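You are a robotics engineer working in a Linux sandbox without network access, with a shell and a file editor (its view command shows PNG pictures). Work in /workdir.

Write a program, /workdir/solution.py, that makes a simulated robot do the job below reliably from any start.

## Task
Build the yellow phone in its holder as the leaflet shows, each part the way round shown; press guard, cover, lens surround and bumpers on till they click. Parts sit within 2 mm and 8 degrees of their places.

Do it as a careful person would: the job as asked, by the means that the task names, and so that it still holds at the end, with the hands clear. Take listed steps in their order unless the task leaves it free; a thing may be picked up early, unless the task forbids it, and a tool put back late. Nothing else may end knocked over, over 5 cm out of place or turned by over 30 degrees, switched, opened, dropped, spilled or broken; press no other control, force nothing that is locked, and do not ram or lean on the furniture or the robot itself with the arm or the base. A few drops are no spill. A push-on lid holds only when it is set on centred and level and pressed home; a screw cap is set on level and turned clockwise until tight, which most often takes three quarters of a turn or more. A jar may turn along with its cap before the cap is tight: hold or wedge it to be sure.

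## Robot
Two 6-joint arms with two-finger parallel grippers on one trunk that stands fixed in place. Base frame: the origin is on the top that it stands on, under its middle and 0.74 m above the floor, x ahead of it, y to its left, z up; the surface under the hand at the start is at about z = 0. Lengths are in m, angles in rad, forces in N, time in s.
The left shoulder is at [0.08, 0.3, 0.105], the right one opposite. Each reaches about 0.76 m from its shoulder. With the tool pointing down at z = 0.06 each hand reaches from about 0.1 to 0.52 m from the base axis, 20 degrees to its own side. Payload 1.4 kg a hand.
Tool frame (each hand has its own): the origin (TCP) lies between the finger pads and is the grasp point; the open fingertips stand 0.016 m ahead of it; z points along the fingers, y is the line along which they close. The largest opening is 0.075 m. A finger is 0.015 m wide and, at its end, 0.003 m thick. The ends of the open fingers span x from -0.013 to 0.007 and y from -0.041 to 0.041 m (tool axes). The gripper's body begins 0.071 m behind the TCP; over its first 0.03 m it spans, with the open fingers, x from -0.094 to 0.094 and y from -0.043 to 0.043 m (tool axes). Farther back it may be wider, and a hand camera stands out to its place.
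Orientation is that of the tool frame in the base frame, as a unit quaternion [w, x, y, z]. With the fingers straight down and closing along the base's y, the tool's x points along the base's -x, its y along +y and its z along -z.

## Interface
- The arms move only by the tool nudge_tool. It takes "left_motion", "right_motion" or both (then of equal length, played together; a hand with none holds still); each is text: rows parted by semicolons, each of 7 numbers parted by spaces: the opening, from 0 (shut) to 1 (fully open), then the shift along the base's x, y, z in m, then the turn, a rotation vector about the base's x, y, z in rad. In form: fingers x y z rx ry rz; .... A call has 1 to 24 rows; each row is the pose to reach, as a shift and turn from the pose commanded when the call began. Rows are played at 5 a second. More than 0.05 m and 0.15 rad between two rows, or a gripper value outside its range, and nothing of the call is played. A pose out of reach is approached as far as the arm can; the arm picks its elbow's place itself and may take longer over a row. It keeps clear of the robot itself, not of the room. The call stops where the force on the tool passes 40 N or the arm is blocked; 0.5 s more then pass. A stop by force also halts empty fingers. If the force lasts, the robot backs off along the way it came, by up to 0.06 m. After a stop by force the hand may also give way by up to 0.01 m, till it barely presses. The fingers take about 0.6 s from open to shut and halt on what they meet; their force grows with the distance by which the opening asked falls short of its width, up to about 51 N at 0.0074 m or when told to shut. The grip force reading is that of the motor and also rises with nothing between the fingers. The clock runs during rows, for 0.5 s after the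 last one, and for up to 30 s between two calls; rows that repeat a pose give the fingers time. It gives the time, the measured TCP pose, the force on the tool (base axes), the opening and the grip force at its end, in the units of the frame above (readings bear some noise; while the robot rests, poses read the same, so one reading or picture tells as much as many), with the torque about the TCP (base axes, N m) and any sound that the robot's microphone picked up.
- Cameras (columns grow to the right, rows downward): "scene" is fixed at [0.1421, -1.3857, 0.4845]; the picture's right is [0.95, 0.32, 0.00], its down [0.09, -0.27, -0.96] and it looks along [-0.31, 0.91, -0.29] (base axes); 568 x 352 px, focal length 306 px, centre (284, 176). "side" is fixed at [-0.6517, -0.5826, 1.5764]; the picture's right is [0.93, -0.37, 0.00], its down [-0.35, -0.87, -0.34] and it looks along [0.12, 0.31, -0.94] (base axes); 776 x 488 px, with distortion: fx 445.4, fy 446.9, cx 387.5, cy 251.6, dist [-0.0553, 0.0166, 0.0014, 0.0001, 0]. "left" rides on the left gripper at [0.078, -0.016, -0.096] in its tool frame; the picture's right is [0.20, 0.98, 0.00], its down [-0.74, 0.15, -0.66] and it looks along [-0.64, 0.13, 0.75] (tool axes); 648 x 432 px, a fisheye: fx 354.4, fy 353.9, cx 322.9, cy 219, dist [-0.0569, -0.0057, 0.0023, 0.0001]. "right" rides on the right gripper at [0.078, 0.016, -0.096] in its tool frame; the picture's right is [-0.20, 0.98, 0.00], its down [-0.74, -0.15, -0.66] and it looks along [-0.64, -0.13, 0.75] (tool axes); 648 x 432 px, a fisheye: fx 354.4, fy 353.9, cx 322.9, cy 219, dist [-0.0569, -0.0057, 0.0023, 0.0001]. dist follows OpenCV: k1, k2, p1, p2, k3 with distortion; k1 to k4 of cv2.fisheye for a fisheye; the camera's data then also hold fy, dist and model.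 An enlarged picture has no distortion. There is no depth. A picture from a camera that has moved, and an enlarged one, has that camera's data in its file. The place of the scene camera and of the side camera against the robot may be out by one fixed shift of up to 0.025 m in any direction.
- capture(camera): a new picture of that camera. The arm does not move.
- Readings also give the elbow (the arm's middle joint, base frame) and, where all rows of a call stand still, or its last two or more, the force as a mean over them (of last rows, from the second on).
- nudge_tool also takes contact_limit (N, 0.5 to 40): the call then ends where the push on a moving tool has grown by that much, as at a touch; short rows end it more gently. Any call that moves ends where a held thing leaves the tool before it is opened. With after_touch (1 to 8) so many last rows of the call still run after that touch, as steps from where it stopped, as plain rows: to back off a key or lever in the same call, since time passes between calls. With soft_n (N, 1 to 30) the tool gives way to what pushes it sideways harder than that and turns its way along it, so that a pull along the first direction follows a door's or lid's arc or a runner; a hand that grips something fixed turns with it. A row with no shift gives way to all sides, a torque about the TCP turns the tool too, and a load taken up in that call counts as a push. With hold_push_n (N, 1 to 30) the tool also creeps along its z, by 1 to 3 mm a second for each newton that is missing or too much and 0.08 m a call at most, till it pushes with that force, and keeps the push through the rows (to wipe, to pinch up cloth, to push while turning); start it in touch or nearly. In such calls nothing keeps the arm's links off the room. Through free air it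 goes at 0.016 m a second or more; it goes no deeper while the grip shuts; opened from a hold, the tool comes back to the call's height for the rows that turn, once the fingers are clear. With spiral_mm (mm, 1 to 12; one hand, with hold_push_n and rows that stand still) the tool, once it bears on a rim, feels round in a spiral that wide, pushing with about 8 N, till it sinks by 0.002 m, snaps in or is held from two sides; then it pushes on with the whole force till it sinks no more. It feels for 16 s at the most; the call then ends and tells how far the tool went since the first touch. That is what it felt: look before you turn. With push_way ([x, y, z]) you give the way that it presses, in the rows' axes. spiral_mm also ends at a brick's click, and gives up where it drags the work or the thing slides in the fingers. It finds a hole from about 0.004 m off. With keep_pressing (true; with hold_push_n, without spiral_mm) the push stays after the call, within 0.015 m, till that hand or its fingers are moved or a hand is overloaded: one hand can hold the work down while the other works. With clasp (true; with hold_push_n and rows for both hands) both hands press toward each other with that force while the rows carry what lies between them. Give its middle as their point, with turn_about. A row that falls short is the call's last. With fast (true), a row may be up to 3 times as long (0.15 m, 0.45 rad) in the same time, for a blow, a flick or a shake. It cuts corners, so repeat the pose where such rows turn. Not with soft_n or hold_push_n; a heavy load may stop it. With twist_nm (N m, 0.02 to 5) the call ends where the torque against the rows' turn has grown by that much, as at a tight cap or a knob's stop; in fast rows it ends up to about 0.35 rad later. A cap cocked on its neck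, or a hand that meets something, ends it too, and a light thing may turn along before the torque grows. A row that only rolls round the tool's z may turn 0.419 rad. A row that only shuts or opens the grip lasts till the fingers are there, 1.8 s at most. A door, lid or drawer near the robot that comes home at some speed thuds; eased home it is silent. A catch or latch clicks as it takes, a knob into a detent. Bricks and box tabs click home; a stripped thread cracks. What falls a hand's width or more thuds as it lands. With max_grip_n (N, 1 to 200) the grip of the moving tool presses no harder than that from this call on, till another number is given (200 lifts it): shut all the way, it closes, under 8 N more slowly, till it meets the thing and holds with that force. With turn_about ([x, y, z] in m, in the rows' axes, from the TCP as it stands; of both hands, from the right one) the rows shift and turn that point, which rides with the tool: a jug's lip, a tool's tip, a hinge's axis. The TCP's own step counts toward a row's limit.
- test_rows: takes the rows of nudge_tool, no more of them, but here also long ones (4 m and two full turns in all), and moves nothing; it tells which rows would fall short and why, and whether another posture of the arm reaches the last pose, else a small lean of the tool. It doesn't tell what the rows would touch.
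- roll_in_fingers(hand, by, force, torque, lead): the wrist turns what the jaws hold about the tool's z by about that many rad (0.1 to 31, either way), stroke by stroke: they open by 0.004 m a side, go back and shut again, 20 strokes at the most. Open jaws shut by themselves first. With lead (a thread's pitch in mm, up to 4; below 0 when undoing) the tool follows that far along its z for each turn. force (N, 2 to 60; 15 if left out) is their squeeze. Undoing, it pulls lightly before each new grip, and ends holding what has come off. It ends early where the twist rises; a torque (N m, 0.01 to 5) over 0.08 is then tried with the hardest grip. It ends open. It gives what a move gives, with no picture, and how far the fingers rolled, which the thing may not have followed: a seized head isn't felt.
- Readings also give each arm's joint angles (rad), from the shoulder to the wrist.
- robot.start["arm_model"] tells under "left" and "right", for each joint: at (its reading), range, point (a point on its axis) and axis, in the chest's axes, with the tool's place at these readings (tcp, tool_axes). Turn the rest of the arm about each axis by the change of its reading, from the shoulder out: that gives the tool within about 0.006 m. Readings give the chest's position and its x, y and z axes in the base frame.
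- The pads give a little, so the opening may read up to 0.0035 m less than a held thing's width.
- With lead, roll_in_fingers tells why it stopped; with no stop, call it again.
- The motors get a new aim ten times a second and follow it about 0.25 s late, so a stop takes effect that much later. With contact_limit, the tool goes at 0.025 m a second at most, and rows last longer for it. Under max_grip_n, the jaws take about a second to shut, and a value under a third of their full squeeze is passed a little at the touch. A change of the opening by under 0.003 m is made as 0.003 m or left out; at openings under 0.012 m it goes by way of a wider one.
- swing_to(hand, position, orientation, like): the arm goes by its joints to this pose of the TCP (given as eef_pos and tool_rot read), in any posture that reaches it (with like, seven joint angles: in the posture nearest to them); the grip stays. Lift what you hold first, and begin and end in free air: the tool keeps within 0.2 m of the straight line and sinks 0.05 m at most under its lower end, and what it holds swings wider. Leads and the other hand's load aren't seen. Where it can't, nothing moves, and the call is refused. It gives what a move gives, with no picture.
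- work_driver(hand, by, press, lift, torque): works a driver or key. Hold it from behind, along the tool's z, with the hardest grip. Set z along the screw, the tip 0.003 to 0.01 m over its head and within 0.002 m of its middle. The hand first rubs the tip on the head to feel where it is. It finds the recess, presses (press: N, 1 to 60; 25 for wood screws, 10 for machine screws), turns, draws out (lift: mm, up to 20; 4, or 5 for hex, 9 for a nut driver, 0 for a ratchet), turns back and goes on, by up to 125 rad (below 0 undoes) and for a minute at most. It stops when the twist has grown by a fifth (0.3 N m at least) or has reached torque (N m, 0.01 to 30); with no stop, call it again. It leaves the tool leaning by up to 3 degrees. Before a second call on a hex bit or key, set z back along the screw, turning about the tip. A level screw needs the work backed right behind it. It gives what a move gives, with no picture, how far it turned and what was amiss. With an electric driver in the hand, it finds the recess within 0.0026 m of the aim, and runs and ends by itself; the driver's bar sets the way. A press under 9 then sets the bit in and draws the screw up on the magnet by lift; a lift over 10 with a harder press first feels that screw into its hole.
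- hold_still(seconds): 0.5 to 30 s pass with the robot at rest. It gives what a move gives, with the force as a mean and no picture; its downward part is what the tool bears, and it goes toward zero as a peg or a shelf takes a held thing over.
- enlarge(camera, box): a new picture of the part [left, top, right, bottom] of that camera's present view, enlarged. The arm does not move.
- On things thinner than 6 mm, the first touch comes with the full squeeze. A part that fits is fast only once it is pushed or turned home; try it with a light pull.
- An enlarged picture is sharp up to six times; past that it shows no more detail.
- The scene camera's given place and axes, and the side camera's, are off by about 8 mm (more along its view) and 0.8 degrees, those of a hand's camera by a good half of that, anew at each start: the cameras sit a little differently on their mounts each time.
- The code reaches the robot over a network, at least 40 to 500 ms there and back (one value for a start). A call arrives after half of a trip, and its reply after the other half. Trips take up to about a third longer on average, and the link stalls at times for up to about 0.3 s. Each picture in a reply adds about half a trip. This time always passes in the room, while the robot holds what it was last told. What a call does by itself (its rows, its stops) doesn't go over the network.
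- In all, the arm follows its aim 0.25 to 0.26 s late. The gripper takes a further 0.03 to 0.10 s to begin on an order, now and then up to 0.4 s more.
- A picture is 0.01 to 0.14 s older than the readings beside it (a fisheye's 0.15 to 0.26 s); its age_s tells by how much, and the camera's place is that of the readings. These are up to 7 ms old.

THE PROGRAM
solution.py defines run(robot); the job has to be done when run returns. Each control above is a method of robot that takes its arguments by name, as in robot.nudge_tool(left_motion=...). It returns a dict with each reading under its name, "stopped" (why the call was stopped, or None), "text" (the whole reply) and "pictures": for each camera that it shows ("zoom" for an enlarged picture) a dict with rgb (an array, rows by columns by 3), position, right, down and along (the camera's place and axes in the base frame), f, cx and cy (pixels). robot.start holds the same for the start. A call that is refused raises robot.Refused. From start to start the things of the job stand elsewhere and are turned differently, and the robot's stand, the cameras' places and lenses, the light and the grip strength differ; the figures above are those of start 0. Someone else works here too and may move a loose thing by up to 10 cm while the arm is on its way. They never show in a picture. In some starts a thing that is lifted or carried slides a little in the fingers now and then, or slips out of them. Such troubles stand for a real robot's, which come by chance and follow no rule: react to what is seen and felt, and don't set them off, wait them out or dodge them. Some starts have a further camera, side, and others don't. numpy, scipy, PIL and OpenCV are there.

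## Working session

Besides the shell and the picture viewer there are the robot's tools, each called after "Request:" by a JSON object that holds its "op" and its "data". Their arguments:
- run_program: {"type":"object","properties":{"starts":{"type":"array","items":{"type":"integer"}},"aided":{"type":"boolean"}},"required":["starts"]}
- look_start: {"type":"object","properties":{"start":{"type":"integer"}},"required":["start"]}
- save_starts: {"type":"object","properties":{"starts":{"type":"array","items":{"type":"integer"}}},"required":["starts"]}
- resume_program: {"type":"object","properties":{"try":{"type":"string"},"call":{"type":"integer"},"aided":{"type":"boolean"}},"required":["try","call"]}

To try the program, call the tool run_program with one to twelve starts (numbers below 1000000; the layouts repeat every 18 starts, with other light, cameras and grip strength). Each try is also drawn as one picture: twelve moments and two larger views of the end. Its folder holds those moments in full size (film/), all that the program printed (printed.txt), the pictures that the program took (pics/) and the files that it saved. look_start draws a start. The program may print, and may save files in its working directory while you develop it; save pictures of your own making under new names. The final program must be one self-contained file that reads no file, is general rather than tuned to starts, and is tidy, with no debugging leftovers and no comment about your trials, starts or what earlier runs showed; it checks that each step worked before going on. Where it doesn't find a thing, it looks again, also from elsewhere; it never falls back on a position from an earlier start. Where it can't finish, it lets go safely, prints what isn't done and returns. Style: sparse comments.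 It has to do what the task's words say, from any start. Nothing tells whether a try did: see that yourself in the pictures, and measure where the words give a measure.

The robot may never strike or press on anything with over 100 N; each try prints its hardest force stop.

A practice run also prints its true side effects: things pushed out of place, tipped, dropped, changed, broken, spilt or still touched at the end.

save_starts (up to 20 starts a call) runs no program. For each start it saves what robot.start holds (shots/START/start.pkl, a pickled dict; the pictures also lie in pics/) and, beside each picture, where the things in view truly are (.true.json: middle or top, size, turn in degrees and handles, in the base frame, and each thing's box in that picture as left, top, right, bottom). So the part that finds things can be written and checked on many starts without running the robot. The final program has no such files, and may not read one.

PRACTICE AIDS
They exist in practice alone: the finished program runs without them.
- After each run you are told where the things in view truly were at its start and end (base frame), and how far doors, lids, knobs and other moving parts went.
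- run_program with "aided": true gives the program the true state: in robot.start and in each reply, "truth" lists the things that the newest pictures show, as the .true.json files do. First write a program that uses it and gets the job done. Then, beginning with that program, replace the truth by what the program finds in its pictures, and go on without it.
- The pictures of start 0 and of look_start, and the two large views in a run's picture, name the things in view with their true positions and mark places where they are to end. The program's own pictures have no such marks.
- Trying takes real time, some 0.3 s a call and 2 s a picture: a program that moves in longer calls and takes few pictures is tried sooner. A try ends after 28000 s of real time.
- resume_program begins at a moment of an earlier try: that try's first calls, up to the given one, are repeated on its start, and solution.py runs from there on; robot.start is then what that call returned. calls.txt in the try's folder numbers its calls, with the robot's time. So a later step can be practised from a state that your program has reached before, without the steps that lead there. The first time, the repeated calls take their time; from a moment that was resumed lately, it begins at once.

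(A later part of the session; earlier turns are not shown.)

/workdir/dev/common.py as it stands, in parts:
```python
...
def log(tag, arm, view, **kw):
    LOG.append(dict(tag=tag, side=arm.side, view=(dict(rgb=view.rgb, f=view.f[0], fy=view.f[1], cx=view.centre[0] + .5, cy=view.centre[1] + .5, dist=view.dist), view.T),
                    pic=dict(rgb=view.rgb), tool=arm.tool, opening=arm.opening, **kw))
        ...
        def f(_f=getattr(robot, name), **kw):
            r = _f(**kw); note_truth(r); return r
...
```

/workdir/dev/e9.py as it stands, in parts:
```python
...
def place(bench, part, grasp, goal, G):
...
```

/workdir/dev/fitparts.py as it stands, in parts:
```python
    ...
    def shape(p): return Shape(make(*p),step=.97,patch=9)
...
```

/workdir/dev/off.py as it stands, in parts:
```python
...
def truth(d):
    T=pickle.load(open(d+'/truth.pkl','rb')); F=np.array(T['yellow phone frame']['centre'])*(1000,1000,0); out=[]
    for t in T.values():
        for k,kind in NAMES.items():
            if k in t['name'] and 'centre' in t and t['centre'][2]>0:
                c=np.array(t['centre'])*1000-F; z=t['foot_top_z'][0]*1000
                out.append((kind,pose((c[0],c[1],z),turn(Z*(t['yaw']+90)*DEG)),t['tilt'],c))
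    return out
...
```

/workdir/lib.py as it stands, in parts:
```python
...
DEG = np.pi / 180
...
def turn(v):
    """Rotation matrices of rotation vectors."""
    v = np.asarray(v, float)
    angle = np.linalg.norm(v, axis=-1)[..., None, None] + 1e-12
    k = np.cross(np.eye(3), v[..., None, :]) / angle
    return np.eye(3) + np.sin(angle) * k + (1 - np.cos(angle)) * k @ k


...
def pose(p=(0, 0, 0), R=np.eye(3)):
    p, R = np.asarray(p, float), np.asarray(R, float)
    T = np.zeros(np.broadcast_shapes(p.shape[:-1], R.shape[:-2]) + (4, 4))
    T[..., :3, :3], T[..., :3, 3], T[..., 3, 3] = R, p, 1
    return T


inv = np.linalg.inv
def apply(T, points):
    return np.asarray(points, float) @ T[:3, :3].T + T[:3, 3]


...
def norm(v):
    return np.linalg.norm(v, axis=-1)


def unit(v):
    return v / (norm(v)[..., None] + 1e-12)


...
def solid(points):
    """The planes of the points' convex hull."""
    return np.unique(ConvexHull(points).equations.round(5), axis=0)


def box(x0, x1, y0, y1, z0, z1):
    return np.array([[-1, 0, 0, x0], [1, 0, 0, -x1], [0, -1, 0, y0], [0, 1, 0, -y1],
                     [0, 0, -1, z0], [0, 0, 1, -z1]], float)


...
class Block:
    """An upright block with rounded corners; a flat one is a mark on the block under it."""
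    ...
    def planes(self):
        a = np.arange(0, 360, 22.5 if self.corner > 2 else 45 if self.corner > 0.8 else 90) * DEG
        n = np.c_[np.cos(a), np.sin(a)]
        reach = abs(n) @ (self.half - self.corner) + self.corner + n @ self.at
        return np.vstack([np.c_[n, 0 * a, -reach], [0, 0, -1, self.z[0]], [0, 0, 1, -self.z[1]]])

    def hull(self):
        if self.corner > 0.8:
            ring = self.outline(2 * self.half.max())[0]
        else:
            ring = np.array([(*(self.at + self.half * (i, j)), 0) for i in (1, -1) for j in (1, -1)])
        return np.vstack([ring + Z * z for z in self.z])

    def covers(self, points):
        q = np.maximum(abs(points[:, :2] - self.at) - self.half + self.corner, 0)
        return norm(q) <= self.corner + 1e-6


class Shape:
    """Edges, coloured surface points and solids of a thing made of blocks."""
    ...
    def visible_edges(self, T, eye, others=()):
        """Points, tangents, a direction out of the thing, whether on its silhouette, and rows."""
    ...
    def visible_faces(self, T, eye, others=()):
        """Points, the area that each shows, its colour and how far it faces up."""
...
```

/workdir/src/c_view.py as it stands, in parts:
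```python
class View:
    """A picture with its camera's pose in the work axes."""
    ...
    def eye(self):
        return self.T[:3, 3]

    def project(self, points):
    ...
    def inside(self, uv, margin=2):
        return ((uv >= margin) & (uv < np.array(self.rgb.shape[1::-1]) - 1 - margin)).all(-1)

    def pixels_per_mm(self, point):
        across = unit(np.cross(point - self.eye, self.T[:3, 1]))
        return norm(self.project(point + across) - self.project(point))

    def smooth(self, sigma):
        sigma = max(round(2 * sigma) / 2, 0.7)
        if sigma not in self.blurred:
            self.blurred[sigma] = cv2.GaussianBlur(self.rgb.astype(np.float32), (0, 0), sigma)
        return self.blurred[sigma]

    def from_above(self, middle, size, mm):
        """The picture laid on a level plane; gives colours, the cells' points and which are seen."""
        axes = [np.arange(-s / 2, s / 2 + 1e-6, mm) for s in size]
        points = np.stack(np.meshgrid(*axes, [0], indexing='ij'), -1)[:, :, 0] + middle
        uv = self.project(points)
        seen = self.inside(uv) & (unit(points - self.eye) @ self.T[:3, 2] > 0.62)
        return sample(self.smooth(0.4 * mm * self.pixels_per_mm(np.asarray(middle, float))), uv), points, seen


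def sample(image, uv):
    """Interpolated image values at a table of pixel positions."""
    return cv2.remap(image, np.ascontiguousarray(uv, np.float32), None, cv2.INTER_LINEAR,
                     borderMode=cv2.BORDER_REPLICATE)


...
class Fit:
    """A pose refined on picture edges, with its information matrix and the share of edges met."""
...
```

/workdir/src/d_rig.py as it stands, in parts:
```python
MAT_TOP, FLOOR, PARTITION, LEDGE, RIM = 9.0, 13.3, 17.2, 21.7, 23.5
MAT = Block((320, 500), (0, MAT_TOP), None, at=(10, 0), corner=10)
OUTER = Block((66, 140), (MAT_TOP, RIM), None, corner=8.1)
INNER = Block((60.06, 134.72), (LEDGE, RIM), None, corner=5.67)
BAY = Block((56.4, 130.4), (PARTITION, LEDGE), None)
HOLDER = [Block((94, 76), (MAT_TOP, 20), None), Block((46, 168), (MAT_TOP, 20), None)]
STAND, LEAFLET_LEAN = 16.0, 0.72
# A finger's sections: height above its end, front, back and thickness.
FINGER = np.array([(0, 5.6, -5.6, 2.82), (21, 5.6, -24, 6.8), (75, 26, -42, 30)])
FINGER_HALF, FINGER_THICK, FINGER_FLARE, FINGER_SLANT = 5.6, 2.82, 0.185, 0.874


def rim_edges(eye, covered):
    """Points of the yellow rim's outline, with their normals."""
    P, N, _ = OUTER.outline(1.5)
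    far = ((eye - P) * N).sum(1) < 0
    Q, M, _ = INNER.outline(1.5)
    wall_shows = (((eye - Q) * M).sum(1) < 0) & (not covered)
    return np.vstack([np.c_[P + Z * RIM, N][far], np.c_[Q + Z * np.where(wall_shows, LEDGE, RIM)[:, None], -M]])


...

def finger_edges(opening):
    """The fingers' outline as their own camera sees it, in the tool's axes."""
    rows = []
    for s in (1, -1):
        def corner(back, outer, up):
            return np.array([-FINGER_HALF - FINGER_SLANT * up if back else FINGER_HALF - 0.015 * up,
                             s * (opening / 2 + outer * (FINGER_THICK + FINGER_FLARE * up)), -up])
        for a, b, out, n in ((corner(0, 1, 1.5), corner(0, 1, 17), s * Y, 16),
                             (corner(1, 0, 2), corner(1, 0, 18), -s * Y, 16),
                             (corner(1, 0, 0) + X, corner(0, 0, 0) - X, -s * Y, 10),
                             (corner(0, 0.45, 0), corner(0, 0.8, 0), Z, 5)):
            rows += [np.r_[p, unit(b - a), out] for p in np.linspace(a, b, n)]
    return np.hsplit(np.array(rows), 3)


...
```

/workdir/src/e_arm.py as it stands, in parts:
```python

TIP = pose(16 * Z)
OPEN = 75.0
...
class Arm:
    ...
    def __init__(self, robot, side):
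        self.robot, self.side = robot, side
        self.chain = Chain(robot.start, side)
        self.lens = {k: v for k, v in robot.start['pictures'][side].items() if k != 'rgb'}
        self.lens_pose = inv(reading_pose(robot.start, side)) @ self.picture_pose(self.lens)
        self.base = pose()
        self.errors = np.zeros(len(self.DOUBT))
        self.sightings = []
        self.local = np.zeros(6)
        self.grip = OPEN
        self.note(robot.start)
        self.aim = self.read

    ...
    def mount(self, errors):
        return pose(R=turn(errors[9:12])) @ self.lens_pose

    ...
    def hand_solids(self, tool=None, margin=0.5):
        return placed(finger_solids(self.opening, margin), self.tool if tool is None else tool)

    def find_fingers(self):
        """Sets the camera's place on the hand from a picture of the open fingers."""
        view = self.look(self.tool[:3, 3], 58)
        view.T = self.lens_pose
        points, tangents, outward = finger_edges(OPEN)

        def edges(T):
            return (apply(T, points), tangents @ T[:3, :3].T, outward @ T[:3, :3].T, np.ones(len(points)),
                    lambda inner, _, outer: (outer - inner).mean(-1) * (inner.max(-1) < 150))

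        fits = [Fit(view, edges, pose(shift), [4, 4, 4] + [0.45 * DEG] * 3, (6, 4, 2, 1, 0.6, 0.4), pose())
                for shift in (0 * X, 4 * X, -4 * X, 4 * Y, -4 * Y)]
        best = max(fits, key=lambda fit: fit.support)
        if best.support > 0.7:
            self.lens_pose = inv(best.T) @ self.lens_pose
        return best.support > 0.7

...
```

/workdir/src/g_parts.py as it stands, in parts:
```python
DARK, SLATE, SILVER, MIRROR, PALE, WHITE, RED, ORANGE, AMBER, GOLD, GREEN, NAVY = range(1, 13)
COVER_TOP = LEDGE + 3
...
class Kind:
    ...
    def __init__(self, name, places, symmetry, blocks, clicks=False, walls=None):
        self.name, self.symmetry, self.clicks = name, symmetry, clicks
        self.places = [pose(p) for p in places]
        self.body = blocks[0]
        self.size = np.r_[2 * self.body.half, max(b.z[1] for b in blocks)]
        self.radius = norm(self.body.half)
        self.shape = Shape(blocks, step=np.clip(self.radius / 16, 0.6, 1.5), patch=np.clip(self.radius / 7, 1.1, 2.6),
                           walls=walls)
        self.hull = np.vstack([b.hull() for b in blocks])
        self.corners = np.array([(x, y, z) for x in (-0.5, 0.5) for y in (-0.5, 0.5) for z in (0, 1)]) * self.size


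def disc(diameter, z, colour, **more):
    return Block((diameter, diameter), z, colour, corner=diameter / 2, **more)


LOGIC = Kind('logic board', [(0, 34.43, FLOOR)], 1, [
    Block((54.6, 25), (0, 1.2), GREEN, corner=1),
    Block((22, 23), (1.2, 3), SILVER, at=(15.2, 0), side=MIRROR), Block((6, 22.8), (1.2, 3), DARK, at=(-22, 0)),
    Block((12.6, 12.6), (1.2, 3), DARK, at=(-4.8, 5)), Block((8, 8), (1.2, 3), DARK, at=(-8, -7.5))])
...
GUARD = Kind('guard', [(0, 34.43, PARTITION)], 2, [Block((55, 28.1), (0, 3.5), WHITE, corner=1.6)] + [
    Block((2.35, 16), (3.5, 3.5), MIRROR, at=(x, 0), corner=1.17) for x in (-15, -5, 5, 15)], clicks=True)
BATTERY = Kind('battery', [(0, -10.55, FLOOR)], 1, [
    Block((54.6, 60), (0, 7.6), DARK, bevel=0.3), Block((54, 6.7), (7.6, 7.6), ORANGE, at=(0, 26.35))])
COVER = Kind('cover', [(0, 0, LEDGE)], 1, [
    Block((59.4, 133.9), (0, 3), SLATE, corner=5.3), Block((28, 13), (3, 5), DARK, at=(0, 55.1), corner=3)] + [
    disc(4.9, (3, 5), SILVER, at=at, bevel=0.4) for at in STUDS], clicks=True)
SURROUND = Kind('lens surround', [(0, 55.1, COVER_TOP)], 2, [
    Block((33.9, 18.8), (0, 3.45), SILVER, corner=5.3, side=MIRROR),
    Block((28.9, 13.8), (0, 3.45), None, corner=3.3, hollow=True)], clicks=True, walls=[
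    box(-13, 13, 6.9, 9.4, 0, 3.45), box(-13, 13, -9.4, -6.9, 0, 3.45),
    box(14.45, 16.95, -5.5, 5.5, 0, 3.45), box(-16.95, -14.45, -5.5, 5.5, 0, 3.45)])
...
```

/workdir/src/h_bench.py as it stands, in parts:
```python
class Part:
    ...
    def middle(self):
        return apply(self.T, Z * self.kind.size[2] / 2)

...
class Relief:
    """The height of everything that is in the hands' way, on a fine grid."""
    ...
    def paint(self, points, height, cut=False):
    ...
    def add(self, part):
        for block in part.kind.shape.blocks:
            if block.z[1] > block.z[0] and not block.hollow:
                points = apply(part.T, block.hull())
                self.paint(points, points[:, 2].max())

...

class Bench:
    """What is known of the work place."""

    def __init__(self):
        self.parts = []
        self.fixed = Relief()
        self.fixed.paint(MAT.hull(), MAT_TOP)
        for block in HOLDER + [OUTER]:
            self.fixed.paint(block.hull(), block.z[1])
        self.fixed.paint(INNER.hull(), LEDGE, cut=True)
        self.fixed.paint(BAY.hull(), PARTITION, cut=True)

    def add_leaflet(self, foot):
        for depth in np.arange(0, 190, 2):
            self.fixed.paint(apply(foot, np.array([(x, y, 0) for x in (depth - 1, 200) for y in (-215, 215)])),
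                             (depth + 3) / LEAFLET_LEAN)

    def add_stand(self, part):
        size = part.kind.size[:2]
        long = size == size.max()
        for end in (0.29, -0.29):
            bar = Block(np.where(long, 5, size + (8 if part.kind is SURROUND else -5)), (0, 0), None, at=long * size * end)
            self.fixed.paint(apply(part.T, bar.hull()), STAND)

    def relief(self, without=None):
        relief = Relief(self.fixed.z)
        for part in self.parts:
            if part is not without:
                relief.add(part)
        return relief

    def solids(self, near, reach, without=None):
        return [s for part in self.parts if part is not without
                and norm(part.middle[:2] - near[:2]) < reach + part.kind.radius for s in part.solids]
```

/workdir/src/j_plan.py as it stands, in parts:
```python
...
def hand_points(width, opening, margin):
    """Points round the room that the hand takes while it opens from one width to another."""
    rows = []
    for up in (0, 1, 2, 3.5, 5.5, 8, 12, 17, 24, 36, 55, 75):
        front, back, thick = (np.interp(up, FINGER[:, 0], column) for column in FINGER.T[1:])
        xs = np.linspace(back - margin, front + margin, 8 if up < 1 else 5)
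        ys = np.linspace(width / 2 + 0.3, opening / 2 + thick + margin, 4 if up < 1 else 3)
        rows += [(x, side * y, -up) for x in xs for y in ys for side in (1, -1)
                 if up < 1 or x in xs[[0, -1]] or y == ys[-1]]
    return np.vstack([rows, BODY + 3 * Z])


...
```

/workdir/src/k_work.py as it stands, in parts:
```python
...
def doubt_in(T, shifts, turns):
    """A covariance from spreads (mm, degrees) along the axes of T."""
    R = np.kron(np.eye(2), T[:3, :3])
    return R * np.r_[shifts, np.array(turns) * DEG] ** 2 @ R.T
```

View /workdir/pics/a.jpg

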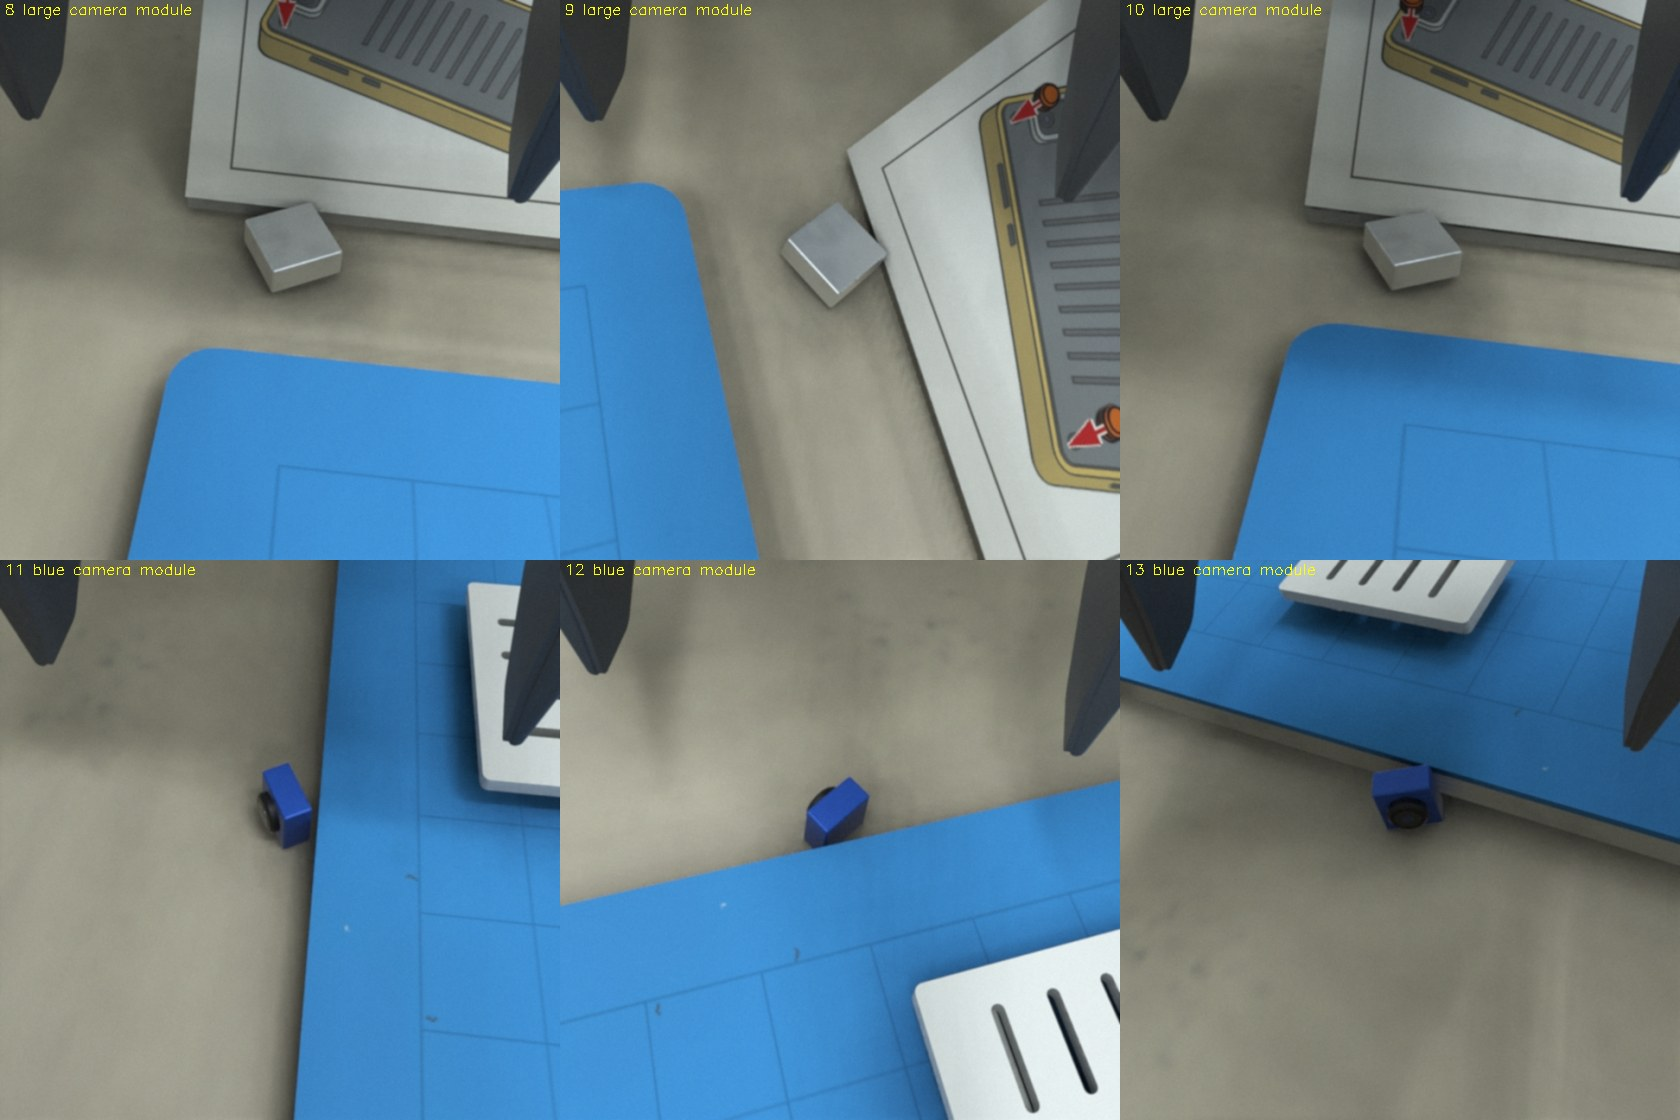

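```bash
cd /workdir && cat > src/i_sight.py <<'E'


# Per colour: log brightness against the mat's, log red / green, log blue / green; then their spreads.
TINTS = np.array([
    (-0.05, -0.72, 0.34, 0.35, 0.07, 0.05), (-0.85, -0.06, 0.05, 0.22, 0.07, 0.08), (-0.45, -0.07, 0.05, 0.2, 0.05, 0.05),
    (0.27, -0.05, 0.02, 0.25, 0.05, 0.045), (0.12, 0.04, -0.12, 0.35, 0.035, 0.035), (0.0, -0.03, 0.01, 0.17, 0.05, 0.045),
    (0.47, -0.02, -0.01, 0.18, 0.04, 0.04), (-0.28, 0.82, -0.03, 0.22, 0.15, 0.12), (-0.1, 0.52, -0.95, 0.25, 0.09, 0.24),
    (-0.2, 0.36, -0.68, 0.25, 0.08, 0.2), (-0.12, 0.19, -0.8, 0.25, 0.06, 0.16), (-0.52, -0.92, -0.42, 0.25, 0.17, 0.1),
    (-0.43, -0.48, 0.64, 0.25, 0.1, 0.1)])
BLUE_MAT, TABLE = 0, MIRROR
ALL_COLOURS = range(len(TINTS))


def tint_density(tint, colour, side):
    """The log density of a colour; side faces are darker, and bluer above the mat."""
    mean, spread = TINTS[colour, :3], np.diag(TINTS[colour, 3:] ** 2)
    if side:
        bounce = np.array([-0.06, -0.19, 0.14])
        mean, spread = mean + bounce - 0.42 * X, 1.3 * spread + np.outer(bounce, bounce)
    root = np.linalg.cholesky(inv(spread)).T
    far = cv2.transform(tint, np.c_[root, -root @ mean])
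    return np.float32(np.log(np.linalg.det(root))) - 4.5 * np.log1p(cv2.transform(far * far, np.ones((1, 3)) / 6))


def measure_tint(view, balance):
    """Brightness and colour of each pixel, freed from the light; the mat in view updates the balance."""
    rgb = view.smooth(0.7)
    small = rgb[4::8, 4::8]
    r, g, b = np.moveaxis(small, -1, 0) + 1
    mat = (g > 1.6 * r) & (b > 1.12 * g) & (b < 1.7 * g) & (g > 40) & (b < 250)
    if mat.sum() > 300:
        balance.append(np.median(small[mat] / g[mat, None], 0))
    gains = ((0.455, 1, 1.43) / np.median(balance, 0)).astype(np.float32)
    r, g, b = np.moveaxis(small * gains, -1, 0) + 1
    table = (abs(r / g - 1.04) < 0.05) & (abs(b / g - 0.88) < 0.05)
    weight = (mat | table).astype(np.float32) + 1e-6
    light = np.log(g / np.where(table, 1.19, 1)).astype(np.float32)
    overall = (light * weight).sum() / weight.sum()
    near = [cv2.GaussianBlur(a, (0, 0), 7) for a in (weight * (light - overall), weight)]
    light = cv2.resize(overall + near[0] / (near[1] + 0.05), rgb.shape[1::-1])
    logs = np.log(rgb * gains * (120 / np.exp(light))[..., None] + 8) - np.float32(np.log(128))
    return cv2.transform(logs, np.array([[1 / 3] * 3, [1, -1, 0], [0, -1, 1]]))


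def fit_part(view, kind, T, doubt, reaches, others=(), prior=None):
    def edges(T):
        points, tangents, outward, rim, _ = kind.shape.visible_edges(T, view.eye, others)
        return points, tangents, outward, np.where(rim, 1, 0.5), lambda inner, _, outer: norm(
            (inner - outer) * np.sqrt(200 / (inner + outer + 20).mean(-1, keepdims=True)))

    return Fit(view, edges, T, doubt, reaches, prior)


def doubt_in(T, shifts, turns):
    """A covariance from spreads (mm, degrees) along the axes of T."""
    R = np.kron(np.eye(2), T[:3, :3])
    return R * np.r_[shifts, np.array(turns) * DEG] ** 2 @ R.T


def attitudes(kind, leaning):
    """Orientations to try for a part, each with the number of the side that it lies on."""
    if leaning:
        k = np.arange(90) + 0.5
        tips = np.arccos(1 - k / 45)[:, None] * np.c_[np.cos(2.4 * k), np.sin(2.4 * k), 0 * k]
        spins = np.arange(0, 360 / (kind.symmetry or 360), 15) * DEG
        R = (turn(tips)[:, None] @ turn(Z * spins[:, None])).reshape(-1, 3, 3)
        return R, np.digitize(R[:, 2, 2], (-0.75, -0.3, 0.3, 0.75))
    sides = [(0 * X, kind.symmetry or 360), (np.pi * X, kind.symmetry or 360)]
    if kind.chunky:
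        sides += [(np.pi / 2 * axis, 1) for axis in (X, Y)[:1 + (kind.symmetry == 2)]]
    step = 10 if kind.radius < 20 else 5
    rows = [(turn(Z * yaw * DEG) @ turn(tip), i) for i, (tip, n) in enumerate(sides) for yaw in np.arange(0, 360 / n, step)]
    return np.array([R for R, _ in rows]), np.array([i for _, i in rows])


class Sight:
    """Looks for parts in a view, against what is known to be there already."""

    def __init__(self, view, arm, bench, without=()):
        self.view, self.bench, self.without = view, bench, without
        self.relief = bench.relief(*without)
        self.hand = arm.hand_solids(view.T @ inv(arm.mount(arm.errors)))
        self.known = np.zeros(view.rgb.shape[:2], np.uint16)
        for points, colours, alone in bench.scenery(without):
            self.mark(points, colours, alone)
        for points in arm.hand_hulls(view.T @ inv(arm.mount(arm.errors))):
            self.mark(points, ALL_COLOURS)
        tint = measure_tint(view, arm.balance)
        self.density = np.array([[tint_density(tint, c, side) for c in ALL_COLOURS] for side in (0, 1)])
        self.weigh()

    def mark(self, points, colours, alone=False):
        """Notes the colours that a known thing brings into the picture."""
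        points = points[unit(points - self.view.eye) @ self.view.T[:3, 2] > 0.1]
        if len(points) > 2:
            mask = np.zeros(self.known.shape, np.uint8)
            cv2.fillConvexPoly(mask, cv2.convexHull(self.view.project(points).astype(np.int32)), 1)
            mask = (mask if alone else cv2.dilate(mask, np.ones((7, 7), np.uint8))) > 0
            self.known[mask] = sum(1 << c for c in set(colours)) | self.known[mask] * (not alone)

    def weigh(self):
        ground = np.maximum(self.density[0, [BLUE_MAT, TABLE]].max(0), 0.5)
        for c in ALL_COLOURS:
            ground = np.where(self.known & (1 << c), np.maximum(ground, self.density[:, c].max(0)), ground)
        self.evidence = np.clip((self.density - ground) / 3, -1, 1)
        self.evidence[:, :, self.known == sum(1 << c for c in ALL_COLOURS)] = 0
        self.evidence[:, 0] = self.evidence[1, MIRROR] = 0
        self.evidence[0, MIRROR] = self.evidence[0, SILVER]
        self.evidence[..., [0, -1], :] = self.evidence[..., [0, -1]] = 0

    def agree(self, colours, up, uv):
        """The evidence for colours at pixels."""
        h, w = self.known.shape
        u, v = np.clip(uv[..., 0] + 0.5, 0, w - 1).astype(int), np.clip(uv[..., 1] + 0.5, 0, h - 1).astype(int)
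        return self.evidence.ravel()[(((up < 0.55) * len(TINTS) + colours) * h + v) * w + u]

    def clues(self, kind, middle, size):
        """Points whose surroundings show the colours of a part."""
        axes = [np.arange(-s / 2, s / 2, 1.5) for s in size]
        points = np.stack(np.meshgrid(*axes, [0], indexing='ij'), -1)[:, :, 0] + (*middle[:2], MAT_TOP + 4)
        best = self.evidence[:, kind.colours].max((0, 1))
        found = np.maximum(sample(cv2.blur(best, (3, 3)), self.view.project(points)), 0) * self.view.sees(points)
        mean = cv2.GaussianBlur(found.astype(np.float32), (0, 0), kind.radius / 3.3)
        peak = (mean == cv2.dilate(mean, np.ones((int(kind.radius) // 2 * 2 + 1,) * 2))) & (mean > 0.12)
        alone = mean - cv2.GaussianBlur(mean, (0, 0), kind.radius / 1.2)
        return points[peak & (alone > 0.05)][np.argsort(-alone[peak & (alone > 0.05)])]

    def rests(self, kind, point, R):
        """The poses on the ray through a point in which a part, turned by R, rests on something."""
        under = -((kind.hull - kind.middle) @ R[2]).min()
        levels = np.arange(32, -1, -0.25)
        ray = (point - self.view.eye) / (point - self.view.eye)[2]
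        ground = self.relief.at(point + ray * (levels + under - point[2])[:, None])
        levels = set(ground[abs(ground - levels) < 0.2])
        if MAT_TOP in levels and not kind.chunky and R[2, 2] > 0.99:
            levels.add(STAND)
        return [pose(point + ray * (z + under - point[2]) - R @ kind.middle, R) for z in levels]

    def guesses(self, kind, point, spread, leaning=False):
        """The poses near a point that fit the colours best, one for each side that the part may lie on."""
        R, sides = attitudes(kind, leaning)
        faces, ray = kind.sparse, unit(self.view.eye - point)
        normals = faces[:, 3:6] @ np.swapaxes(R, 1, 2)
        weight = faces[:, 6] * np.maximum(normals @ ray, 0)
        shown = np.argsort(-weight, 1)[:, :len(faces) * 6 // 10]
        uv = self.view.project((faces[shown, :3] - kind.middle) @ np.swapaxes(R, 1, 2) + point)
        weight, up = np.take_along_axis(weight, shown, 1), np.take_along_axis(normals[..., 2], shown, 1)
        n = 2 if leaning else 4
        steps = np.stack(np.mgrid[-n:n + 1, -n:n + 1], -1).reshape(-1, 2) * spread / n @ self.view.T[:3, :2].T
        shifts = self.view.project(point + steps) - self.view.project(point)
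        scores = np.array([(weight * self.agree(faces[shown, 7].astype(int), up, uv + s)).sum(1) for s in shifts])
        found = []
        for side in set(sides):
            k, m = np.unravel_index(np.where(sides == side, scores, -1e9).argmax(), scores.shape)
            found.append((scores[k, m], scores[k, m] / weight[m].sum(), point + steps[k], R[m]))
        return sorted(found, key=lambda f: -f[0])

    def judge(self, kind, T, doubt, reaches, others=()):
        """A part fitted to the edges, with how much of the picture it explains and how well."""
        others = self.hand + self.bench.solids(T[:3, 3], 25 + kind.radius, *self.without) + list(others)
        fit = fit_part(self.view, kind, T, doubt, reaches, others)
        part = Part(kind, fit.T)
        points, area, colours, up = kind.shape.visible_faces(fit.T, self.view.eye, others)
        uv = self.view.project(points)
        area = area * self.view.inside(uv)
        colour = area @ self.agree(colours, up, uv)
        part.share, part.support = colour / (area.sum() + 0.2 * np.prod(kind.size[:2])), fit.support
        part.worth = colour + 2.5 * fit.count * kind.step * (2 * fit.support - 1 + 0.4)
        part.covariance = fit.covariance
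        return part

    def lying(self, kind, point, spread):
        """The best fits of a part that lies flat near a point."""
        found = self.guesses(kind, point, spread)
        doubt = doubt_in(pose(), (2, 2, 0.3), (0.3, 0.3, 6))
        return [self.judge(kind, T, doubt, (1 + spread / 4, 1.2, 0.7, 0.4)) for score, share, middle, R in found
                if share > 0.08 and score > 0.5 * found[0][0] for T in self.rests(kind, middle, R)]

    def leaning(self, kind, point, spread):
        doubt = doubt_in(pose(), (3, 3, 3), (12, 12, 12))
        return [self.judge(kind, pose(middle - R @ kind.middle, R), doubt, (2, 1.5, 1, 0.7, 0.4))
                for _, share, middle, R in self.guesses(kind, point, spread, True) if share > 0.08]
E
python3 - <<'E'
def sub(f,a,b):
    s=open(f).read(); assert a in s,(f,a); open(f,'w').write(s.replace(a,b,1))
open('src/k_work.py','w').write('')
sub('src/c_view.py','''    def pixels_per_mm''','''    def sees(self, points):
        return self.inside(self.project(points)) & (unit(points - self.eye) @ self.T[:3, 2] > 0.62)

    def pixels_per_mm''')
sub('src/c_view.py','''        uv = self.project(points)
        seen = self.inside(uv) & (unit(points - self.eye) @ self.T[:3, 2] > 0.62)
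        return sample(self.smooth(0.4 * mm * self.pixels_per_mm(np.asarray(middle, float))), uv), points, seen
''','''        image = self.smooth(0.4 * mm * self.pixels_per_mm(np.asarray(middle, float)))
        return sample(image, self.project(points)), points, self.sees(points)
''')
s=open('src/g_parts.py').read()
a=s.index('        self.shape = Shape('); b=s.index('def disc')
s=s[:a]+'''        self.middle = Z * self.size[2] / 2
        self.chunky = self.size[2] > 0.3 * self.size[:2].min()
        self.step = np.clip(self.radius / 16, 0.6, 1.5)
        self.shape = Shape(blocks, self.step, np.clip(self.radius / 7, 1.1, 2.6), walls)
        self.sparse = Shape(blocks, 9, self.radius / 4.5, walls).faces
        self.colours = sorted({b.colour for b in blocks if b.colour})
        self.hull = np.vstack([b.hull() for b in blocks])


'''+s[b:]
s=s.replace("Block((2.35, 16), (3.5, 3.5), MIRROR,","Block((2.35, 16), (3.5, 3.5), None,")
open('src/g_parts.py','w').write(s)
# true finger ends
s=open('src/d_rig.py').read()
a=s.index("# A finger's sections"); b=s.index('def rim_edges')
s=s[:a]+'''# A finger's sections: height above its end, front, back and thickness.
FINGER = np.array([(0, 5.6, -5.6, 2.8), (0.85, 5.6, -5.6, 2.82), (21.85, 5.6, -24, 6.75), (76, 26, -42, 30)])


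'''+s[b:]
a=s.index('def finger_edges')
s=s[:a]+'''def finger_section(up):
    return [np.interp(up, FINGER[:, 0], column) for column in FINGER.T[1:]]


def finger_edges(opening):
    """The fingers' outline as their own camera sees it, in the tool's axes."""
    rows = []
    for s in (1, -1):
        def corner(rear, outer, up):
            up += FINGER[1, 0]
            front, back, thick = finger_section(up)
            return np.array([back if rear else front - 0.015 * up, s * (opening / 2 + outer * thick), -up])
        for a, b, out, n in ((corner(0, 1, 1.5), corner(0, 1, 17), s * Y, 16),
                             (corner(1, 0, 2), corner(1, 0, 18), -s * Y, 16),
                             (corner(1, 0, 0) + X, corner(0, 0, 0) - X, -s * Y, 10),
                             (corner(0, 0.45, 0), corner(0, 0.8, 0), Z, 5)):
            rows += [np.r_[p, unit(b - a), out] for p in np.linspace(a, b, n)]
    return np.hsplit(np.array(rows), 3)


def finger_hulls(opening, margin):
    """The corners of the fingers' lower and upper halves, in the tool's axes."""
    corners = [[(x, opening / 2 + y, margin - up) for x in (front + margin, back - margin) for y in (-margin, thick + margin)]
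               for up, front, back, thick in FINGER[1:]]
    return [np.array(corners[i] + corners[i + 1]) * (1, side, 1) for i in (0, 1) for side in (1, -1)]


def finger_solids(opening, margin=0.0):
    return [solid(points) for points in finger_hulls(opening, margin)] + [box(-20, 30, -70, 70, -140, -72)]
'''
open('src/d_rig.py','w').write(s)
sub('src/e_arm.py','TIP = pose(16 * Z)','TIP = pose(16.85 * Z)')
sub('src/e_arm.py','''    def find_fingers''','''    def hand_hulls(self, tool):
        return [apply(tool, points) for points in finger_hulls(self.opening, 0.3)]

    def find_fingers''')
sub('src/e_arm.py','''        self.sightings = []
''','''        self.sightings = []
        self.balance = [np.array([0.455, 1, 1.43])]
''')
sub('src/j_plan.py',"(np.interp(up, FINGER[:, 0], column) for column in FINGER.T[1:])","finger_section(up)")
s=open('src/h_bench.py').read()
a=s.index('class Bench')
s=s[:a]+'''class Bench:
    """What is known of the work place."""

    def __init__(self):
        self.parts, self.stands, self.leaflet = [], [], None
        self.fixed = Relief()
        self.fixed.paint(MAT.hull(), MAT_TOP)
        for block in HOLDER + [OUTER]:
            self.fixed.paint(block.hull(), block.z[1])
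        self.fixed.paint(INNER.hull(), LEDGE, cut=True)
        self.fixed.paint(BAY.hull(), PARTITION, cut=True)
        for kind in (LOGIC, BATTERY):
            self.fixed.paint(apply(kind.places[0], kind.hull * 0.95), FLOOR, cut=True)

    def add_leaflet(self, foot):
        """The leaflet leans back from its foot, away from the robot."""
        self.leaflet = apply(foot, [(LEAFLET_LEAN * z, y, z) for z in np.linspace(0, 265, 12) for y in (-225, 225)])
        for depth in np.arange(0, 190, 1.5):
            self.fixed.paint(apply(foot, [(x, y, 0) for x in (depth - 0.5, 200) for y in (-225, 225)]),
                             (depth + 4) / LEAFLET_LEAN)

    def add_stand(self, part):
        """A flat part that lies raised has two bars under it, which stay."""
        size = part.kind.size[:2]
        long = size == size.max()
        for end in (0.29, -0.29):
            bar = Block(np.where(long, 5, size + (8 if part.kind is SURROUND else -5)), (MAT_TOP - STAND, 0), None,
                        at=long * size * end)
            self.stands.append(apply(part.T, bar.hull()))
            self.fixed.paint(self.stands[-1], STAND)

    def relief(self, *without):
        relief = Relief(self.fixed.z)
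        for part in self.parts:
            if part not in without:
                relief.add(part)
        return relief

    def solids(self, near, reach, *without):
        """What may hide things round a point."""
        solids = [s for part in self.parts if part not in without
                  and norm(part.middle[:2] - near[:2]) < reach + part.kind.radius for s in part.solids]
        if OUTER.covers(near[None])[0] and near[2] < COVER_TOP:
            solids += WALLS
        return solids + [MAT.planes()] * int(near[2] < MAT_TOP - 1)

    def scenery(self, without):
        """Known things as corner points, their colours, and whether they hide all that came before."""
        greys = [DARK, SLATE, SILVER, PALE, WHITE]
        if self.leaflet is not None:
            yield self.leaflet, ALL_COLOURS, False
        for points in self.stands + [block.hull() for block in HOLDER]:
            yield points, greys[2:], False
        yield OUTER.hull(), greys + [ORANGE, AMBER, GOLD], False
        yield BAY.hull()[:4], greys, True
        for kind in (LOGIC, BATTERY):
            yield apply(kind.places[0], kind.body.hull()[:4] * 0.8), greys[2:], True
        for part in sorted(self.parts, key=lambda part: part.middle[2]):
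            if part not in without:
                yield apply(part.T, part.kind.hull), part.kind.colours + [SILVER] * (part.kind is BATTERY), False
                if part.kind is COVER:
                    yield apply(part.T, COVER.body.hull() * 0.7), [SLATE, DARK], True
'''
s=s.replace("return apply(self.T, Z * self.kind.size[2] / 2)","return apply(self.T, self.kind.middle)")
open('src/h_bench.py','w').write(s)
sub('src/d_rig.py','STAND, LEAFLET','''WALLS = [box(*sorted((x * s, 33 * s)), -66, 66, 0, z) for s in (1, -1) for x, z in ((28.2, LEDGE), (30, RIM))] + [
    box(-29, 29, *sorted((y * s, 70 * s)), 0, z) for s in (1, -1) for y, z in ((65.2, LEDGE), (67.4, RIM))]
STAND, LEAFLET''')
E
cat >> src/i_sight.py <<'E'


def find_leaflet(view):
    """The pose of the leaflet's foot, where the paper begins behind the mat, and how clear it is."""
    colours, points, seen = view.from_above((225, 0, 3), (110, 400), 1.0)
    light = np.log(colours[..., 0] + 10)
    step = np.clip(light[4:] - light[:-4], -0.1, 0.3) * (colours[:-4, :, 2] < 1.15 * colours[:-4, :, 0])
    step = np.where(seen[4:] & seen[:-4], step, 0)
    best = 0, None
    for slope in np.arange(-0.1, 0.1, 0.004):
        rows = np.arange(len(step))[:, None] + (slope * points[0, :, 1]).round().astype(int)
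        score = np.take_along_axis(step, np.clip(rows, 0, len(step) - 1), 0)[6:].sum(1)
        first = np.flatnonzero(score > 0.6 * score.max())[:3]
        if len(first) and score[first].max() > best[0]:
            best = score[first].max(), pose((points[first[score[first].argmax()] + 8, 0, 0], 0, 0), turn(-Z * slope))
    return best
E
./build.sh; cat > dev/t10.py <<'E'
from off import *
class FakeArm(Arm):
    def __init__(s,l):
        s.balance=[np.array([0.455, 1, 1.43])]; s.errors=np.zeros(15); s.set(l)
    def set(s,l,shift=True):
        s.opening=l['opening']; s.lens_pose=inv(l['tool']@(pose(.85*Z) if shift else pose()))@l['view'][1]
if __name__=='__main__':
  for d in sorted(glob.glob('runs/013_*')):
    L=pickle.load(open(d+'/log.pkl','rb')); T=pickle.load(open(d+'/truth.pkl','rb'))
    print(d,(np.array(T['phone building leaflet']['centre'])-T['yellow phone frame']['centre'])*1000-(96.5,0,0),T['phone building leaflet']['yaw'])
    for l in L:
        if l['tag']=='tile' and l['P'][0]>100:
            s,F=find_leaflet(View(*l['view'])); print('  ',l['P'][1],'%.1f'%s,F is not None and (F[0,3],round(np.arctan2(F[1,0],F[0,0])/DEG,1)),end='')
    print()
E
python3 dev/t10.py | sed 's/np.float64//g'
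```

```text
1244 solution.pyTraceback (most recent call last):
  File "/workdir/dev/t10.py", line 10, in <module>
    print(d,(np.array(T['phone building leaflet']['centre'])-T['yellow phone frame']['centre'])*1000-(96.5,0,0),T['phone building leaflet']['yaw'])
                      ~^^^^^^^^^^^^^^^^^^^^^^^^^^
KeyError: 'phone building leaflet'
```

```bash
cd /workdir && sed -i "s|    print(d,(np.array(T\['phone building leaflet'\].*|    print(d,layout(int(d.split('start')[1]))[0].foot[:2,3])|" dev/t10.py && python3 dev/t10.py | sed 's/np.float64//g'
```

```text
runs/013_start12 [200.   0.]
   140.0 70.5 ((212.0), (0.7))   280.0 18.6 ((220.0), (3.2))   0.0 95.7 ((212.0), (0.7))   -140.0 74.9 ((212.0), (-0.7))   -280.0 21.3 ((214.0), (-0.9))
runs/013_start14 [208.5 -41. ]
   140.0 69.0 ((213.0), (-0.2))   280.0 14.4 ((178.0), (0.7))   0.0 80.3 ((212.0), (-0.9))   -140.0 76.5 ((213.0), (-1.6))   -280.0 19.8 ((211.0), (-0.5))
runs/013_start15 [200.   0.]
   140.0 66.9 ((219.0), (0.9))   280.0 15.6 ((230.0), (4.1))   0.0 93.0 ((218.0), (0.7))   -140.0 81.4 ((218.0), (-0.5))   -280.0 22.9 ((221.0), (-1.4))
runs/013_start16 [205.5   1. ]
   140.0 86.2 ((209.0), (-0.9))   280.0 29.4 ((215.0), (0.9))   0.0 99.0 ((209.0), (-1.1))   -140.0 64.2 ((209.0), (-1.4))   -280.0 13.8 ((207.0), (-0.9))
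runs/013_start6 [205.5  43. ]
   140.0 70.4 ((209.0), (-0.2))   280.0 19.0 ((218.0), (2.3))   0.0 96.3 ((209.0), (-0.5))   -140.0 57.7 ((209.0), (-1.8))   -280.0 6.4 ((220.0), (-5.3))
```

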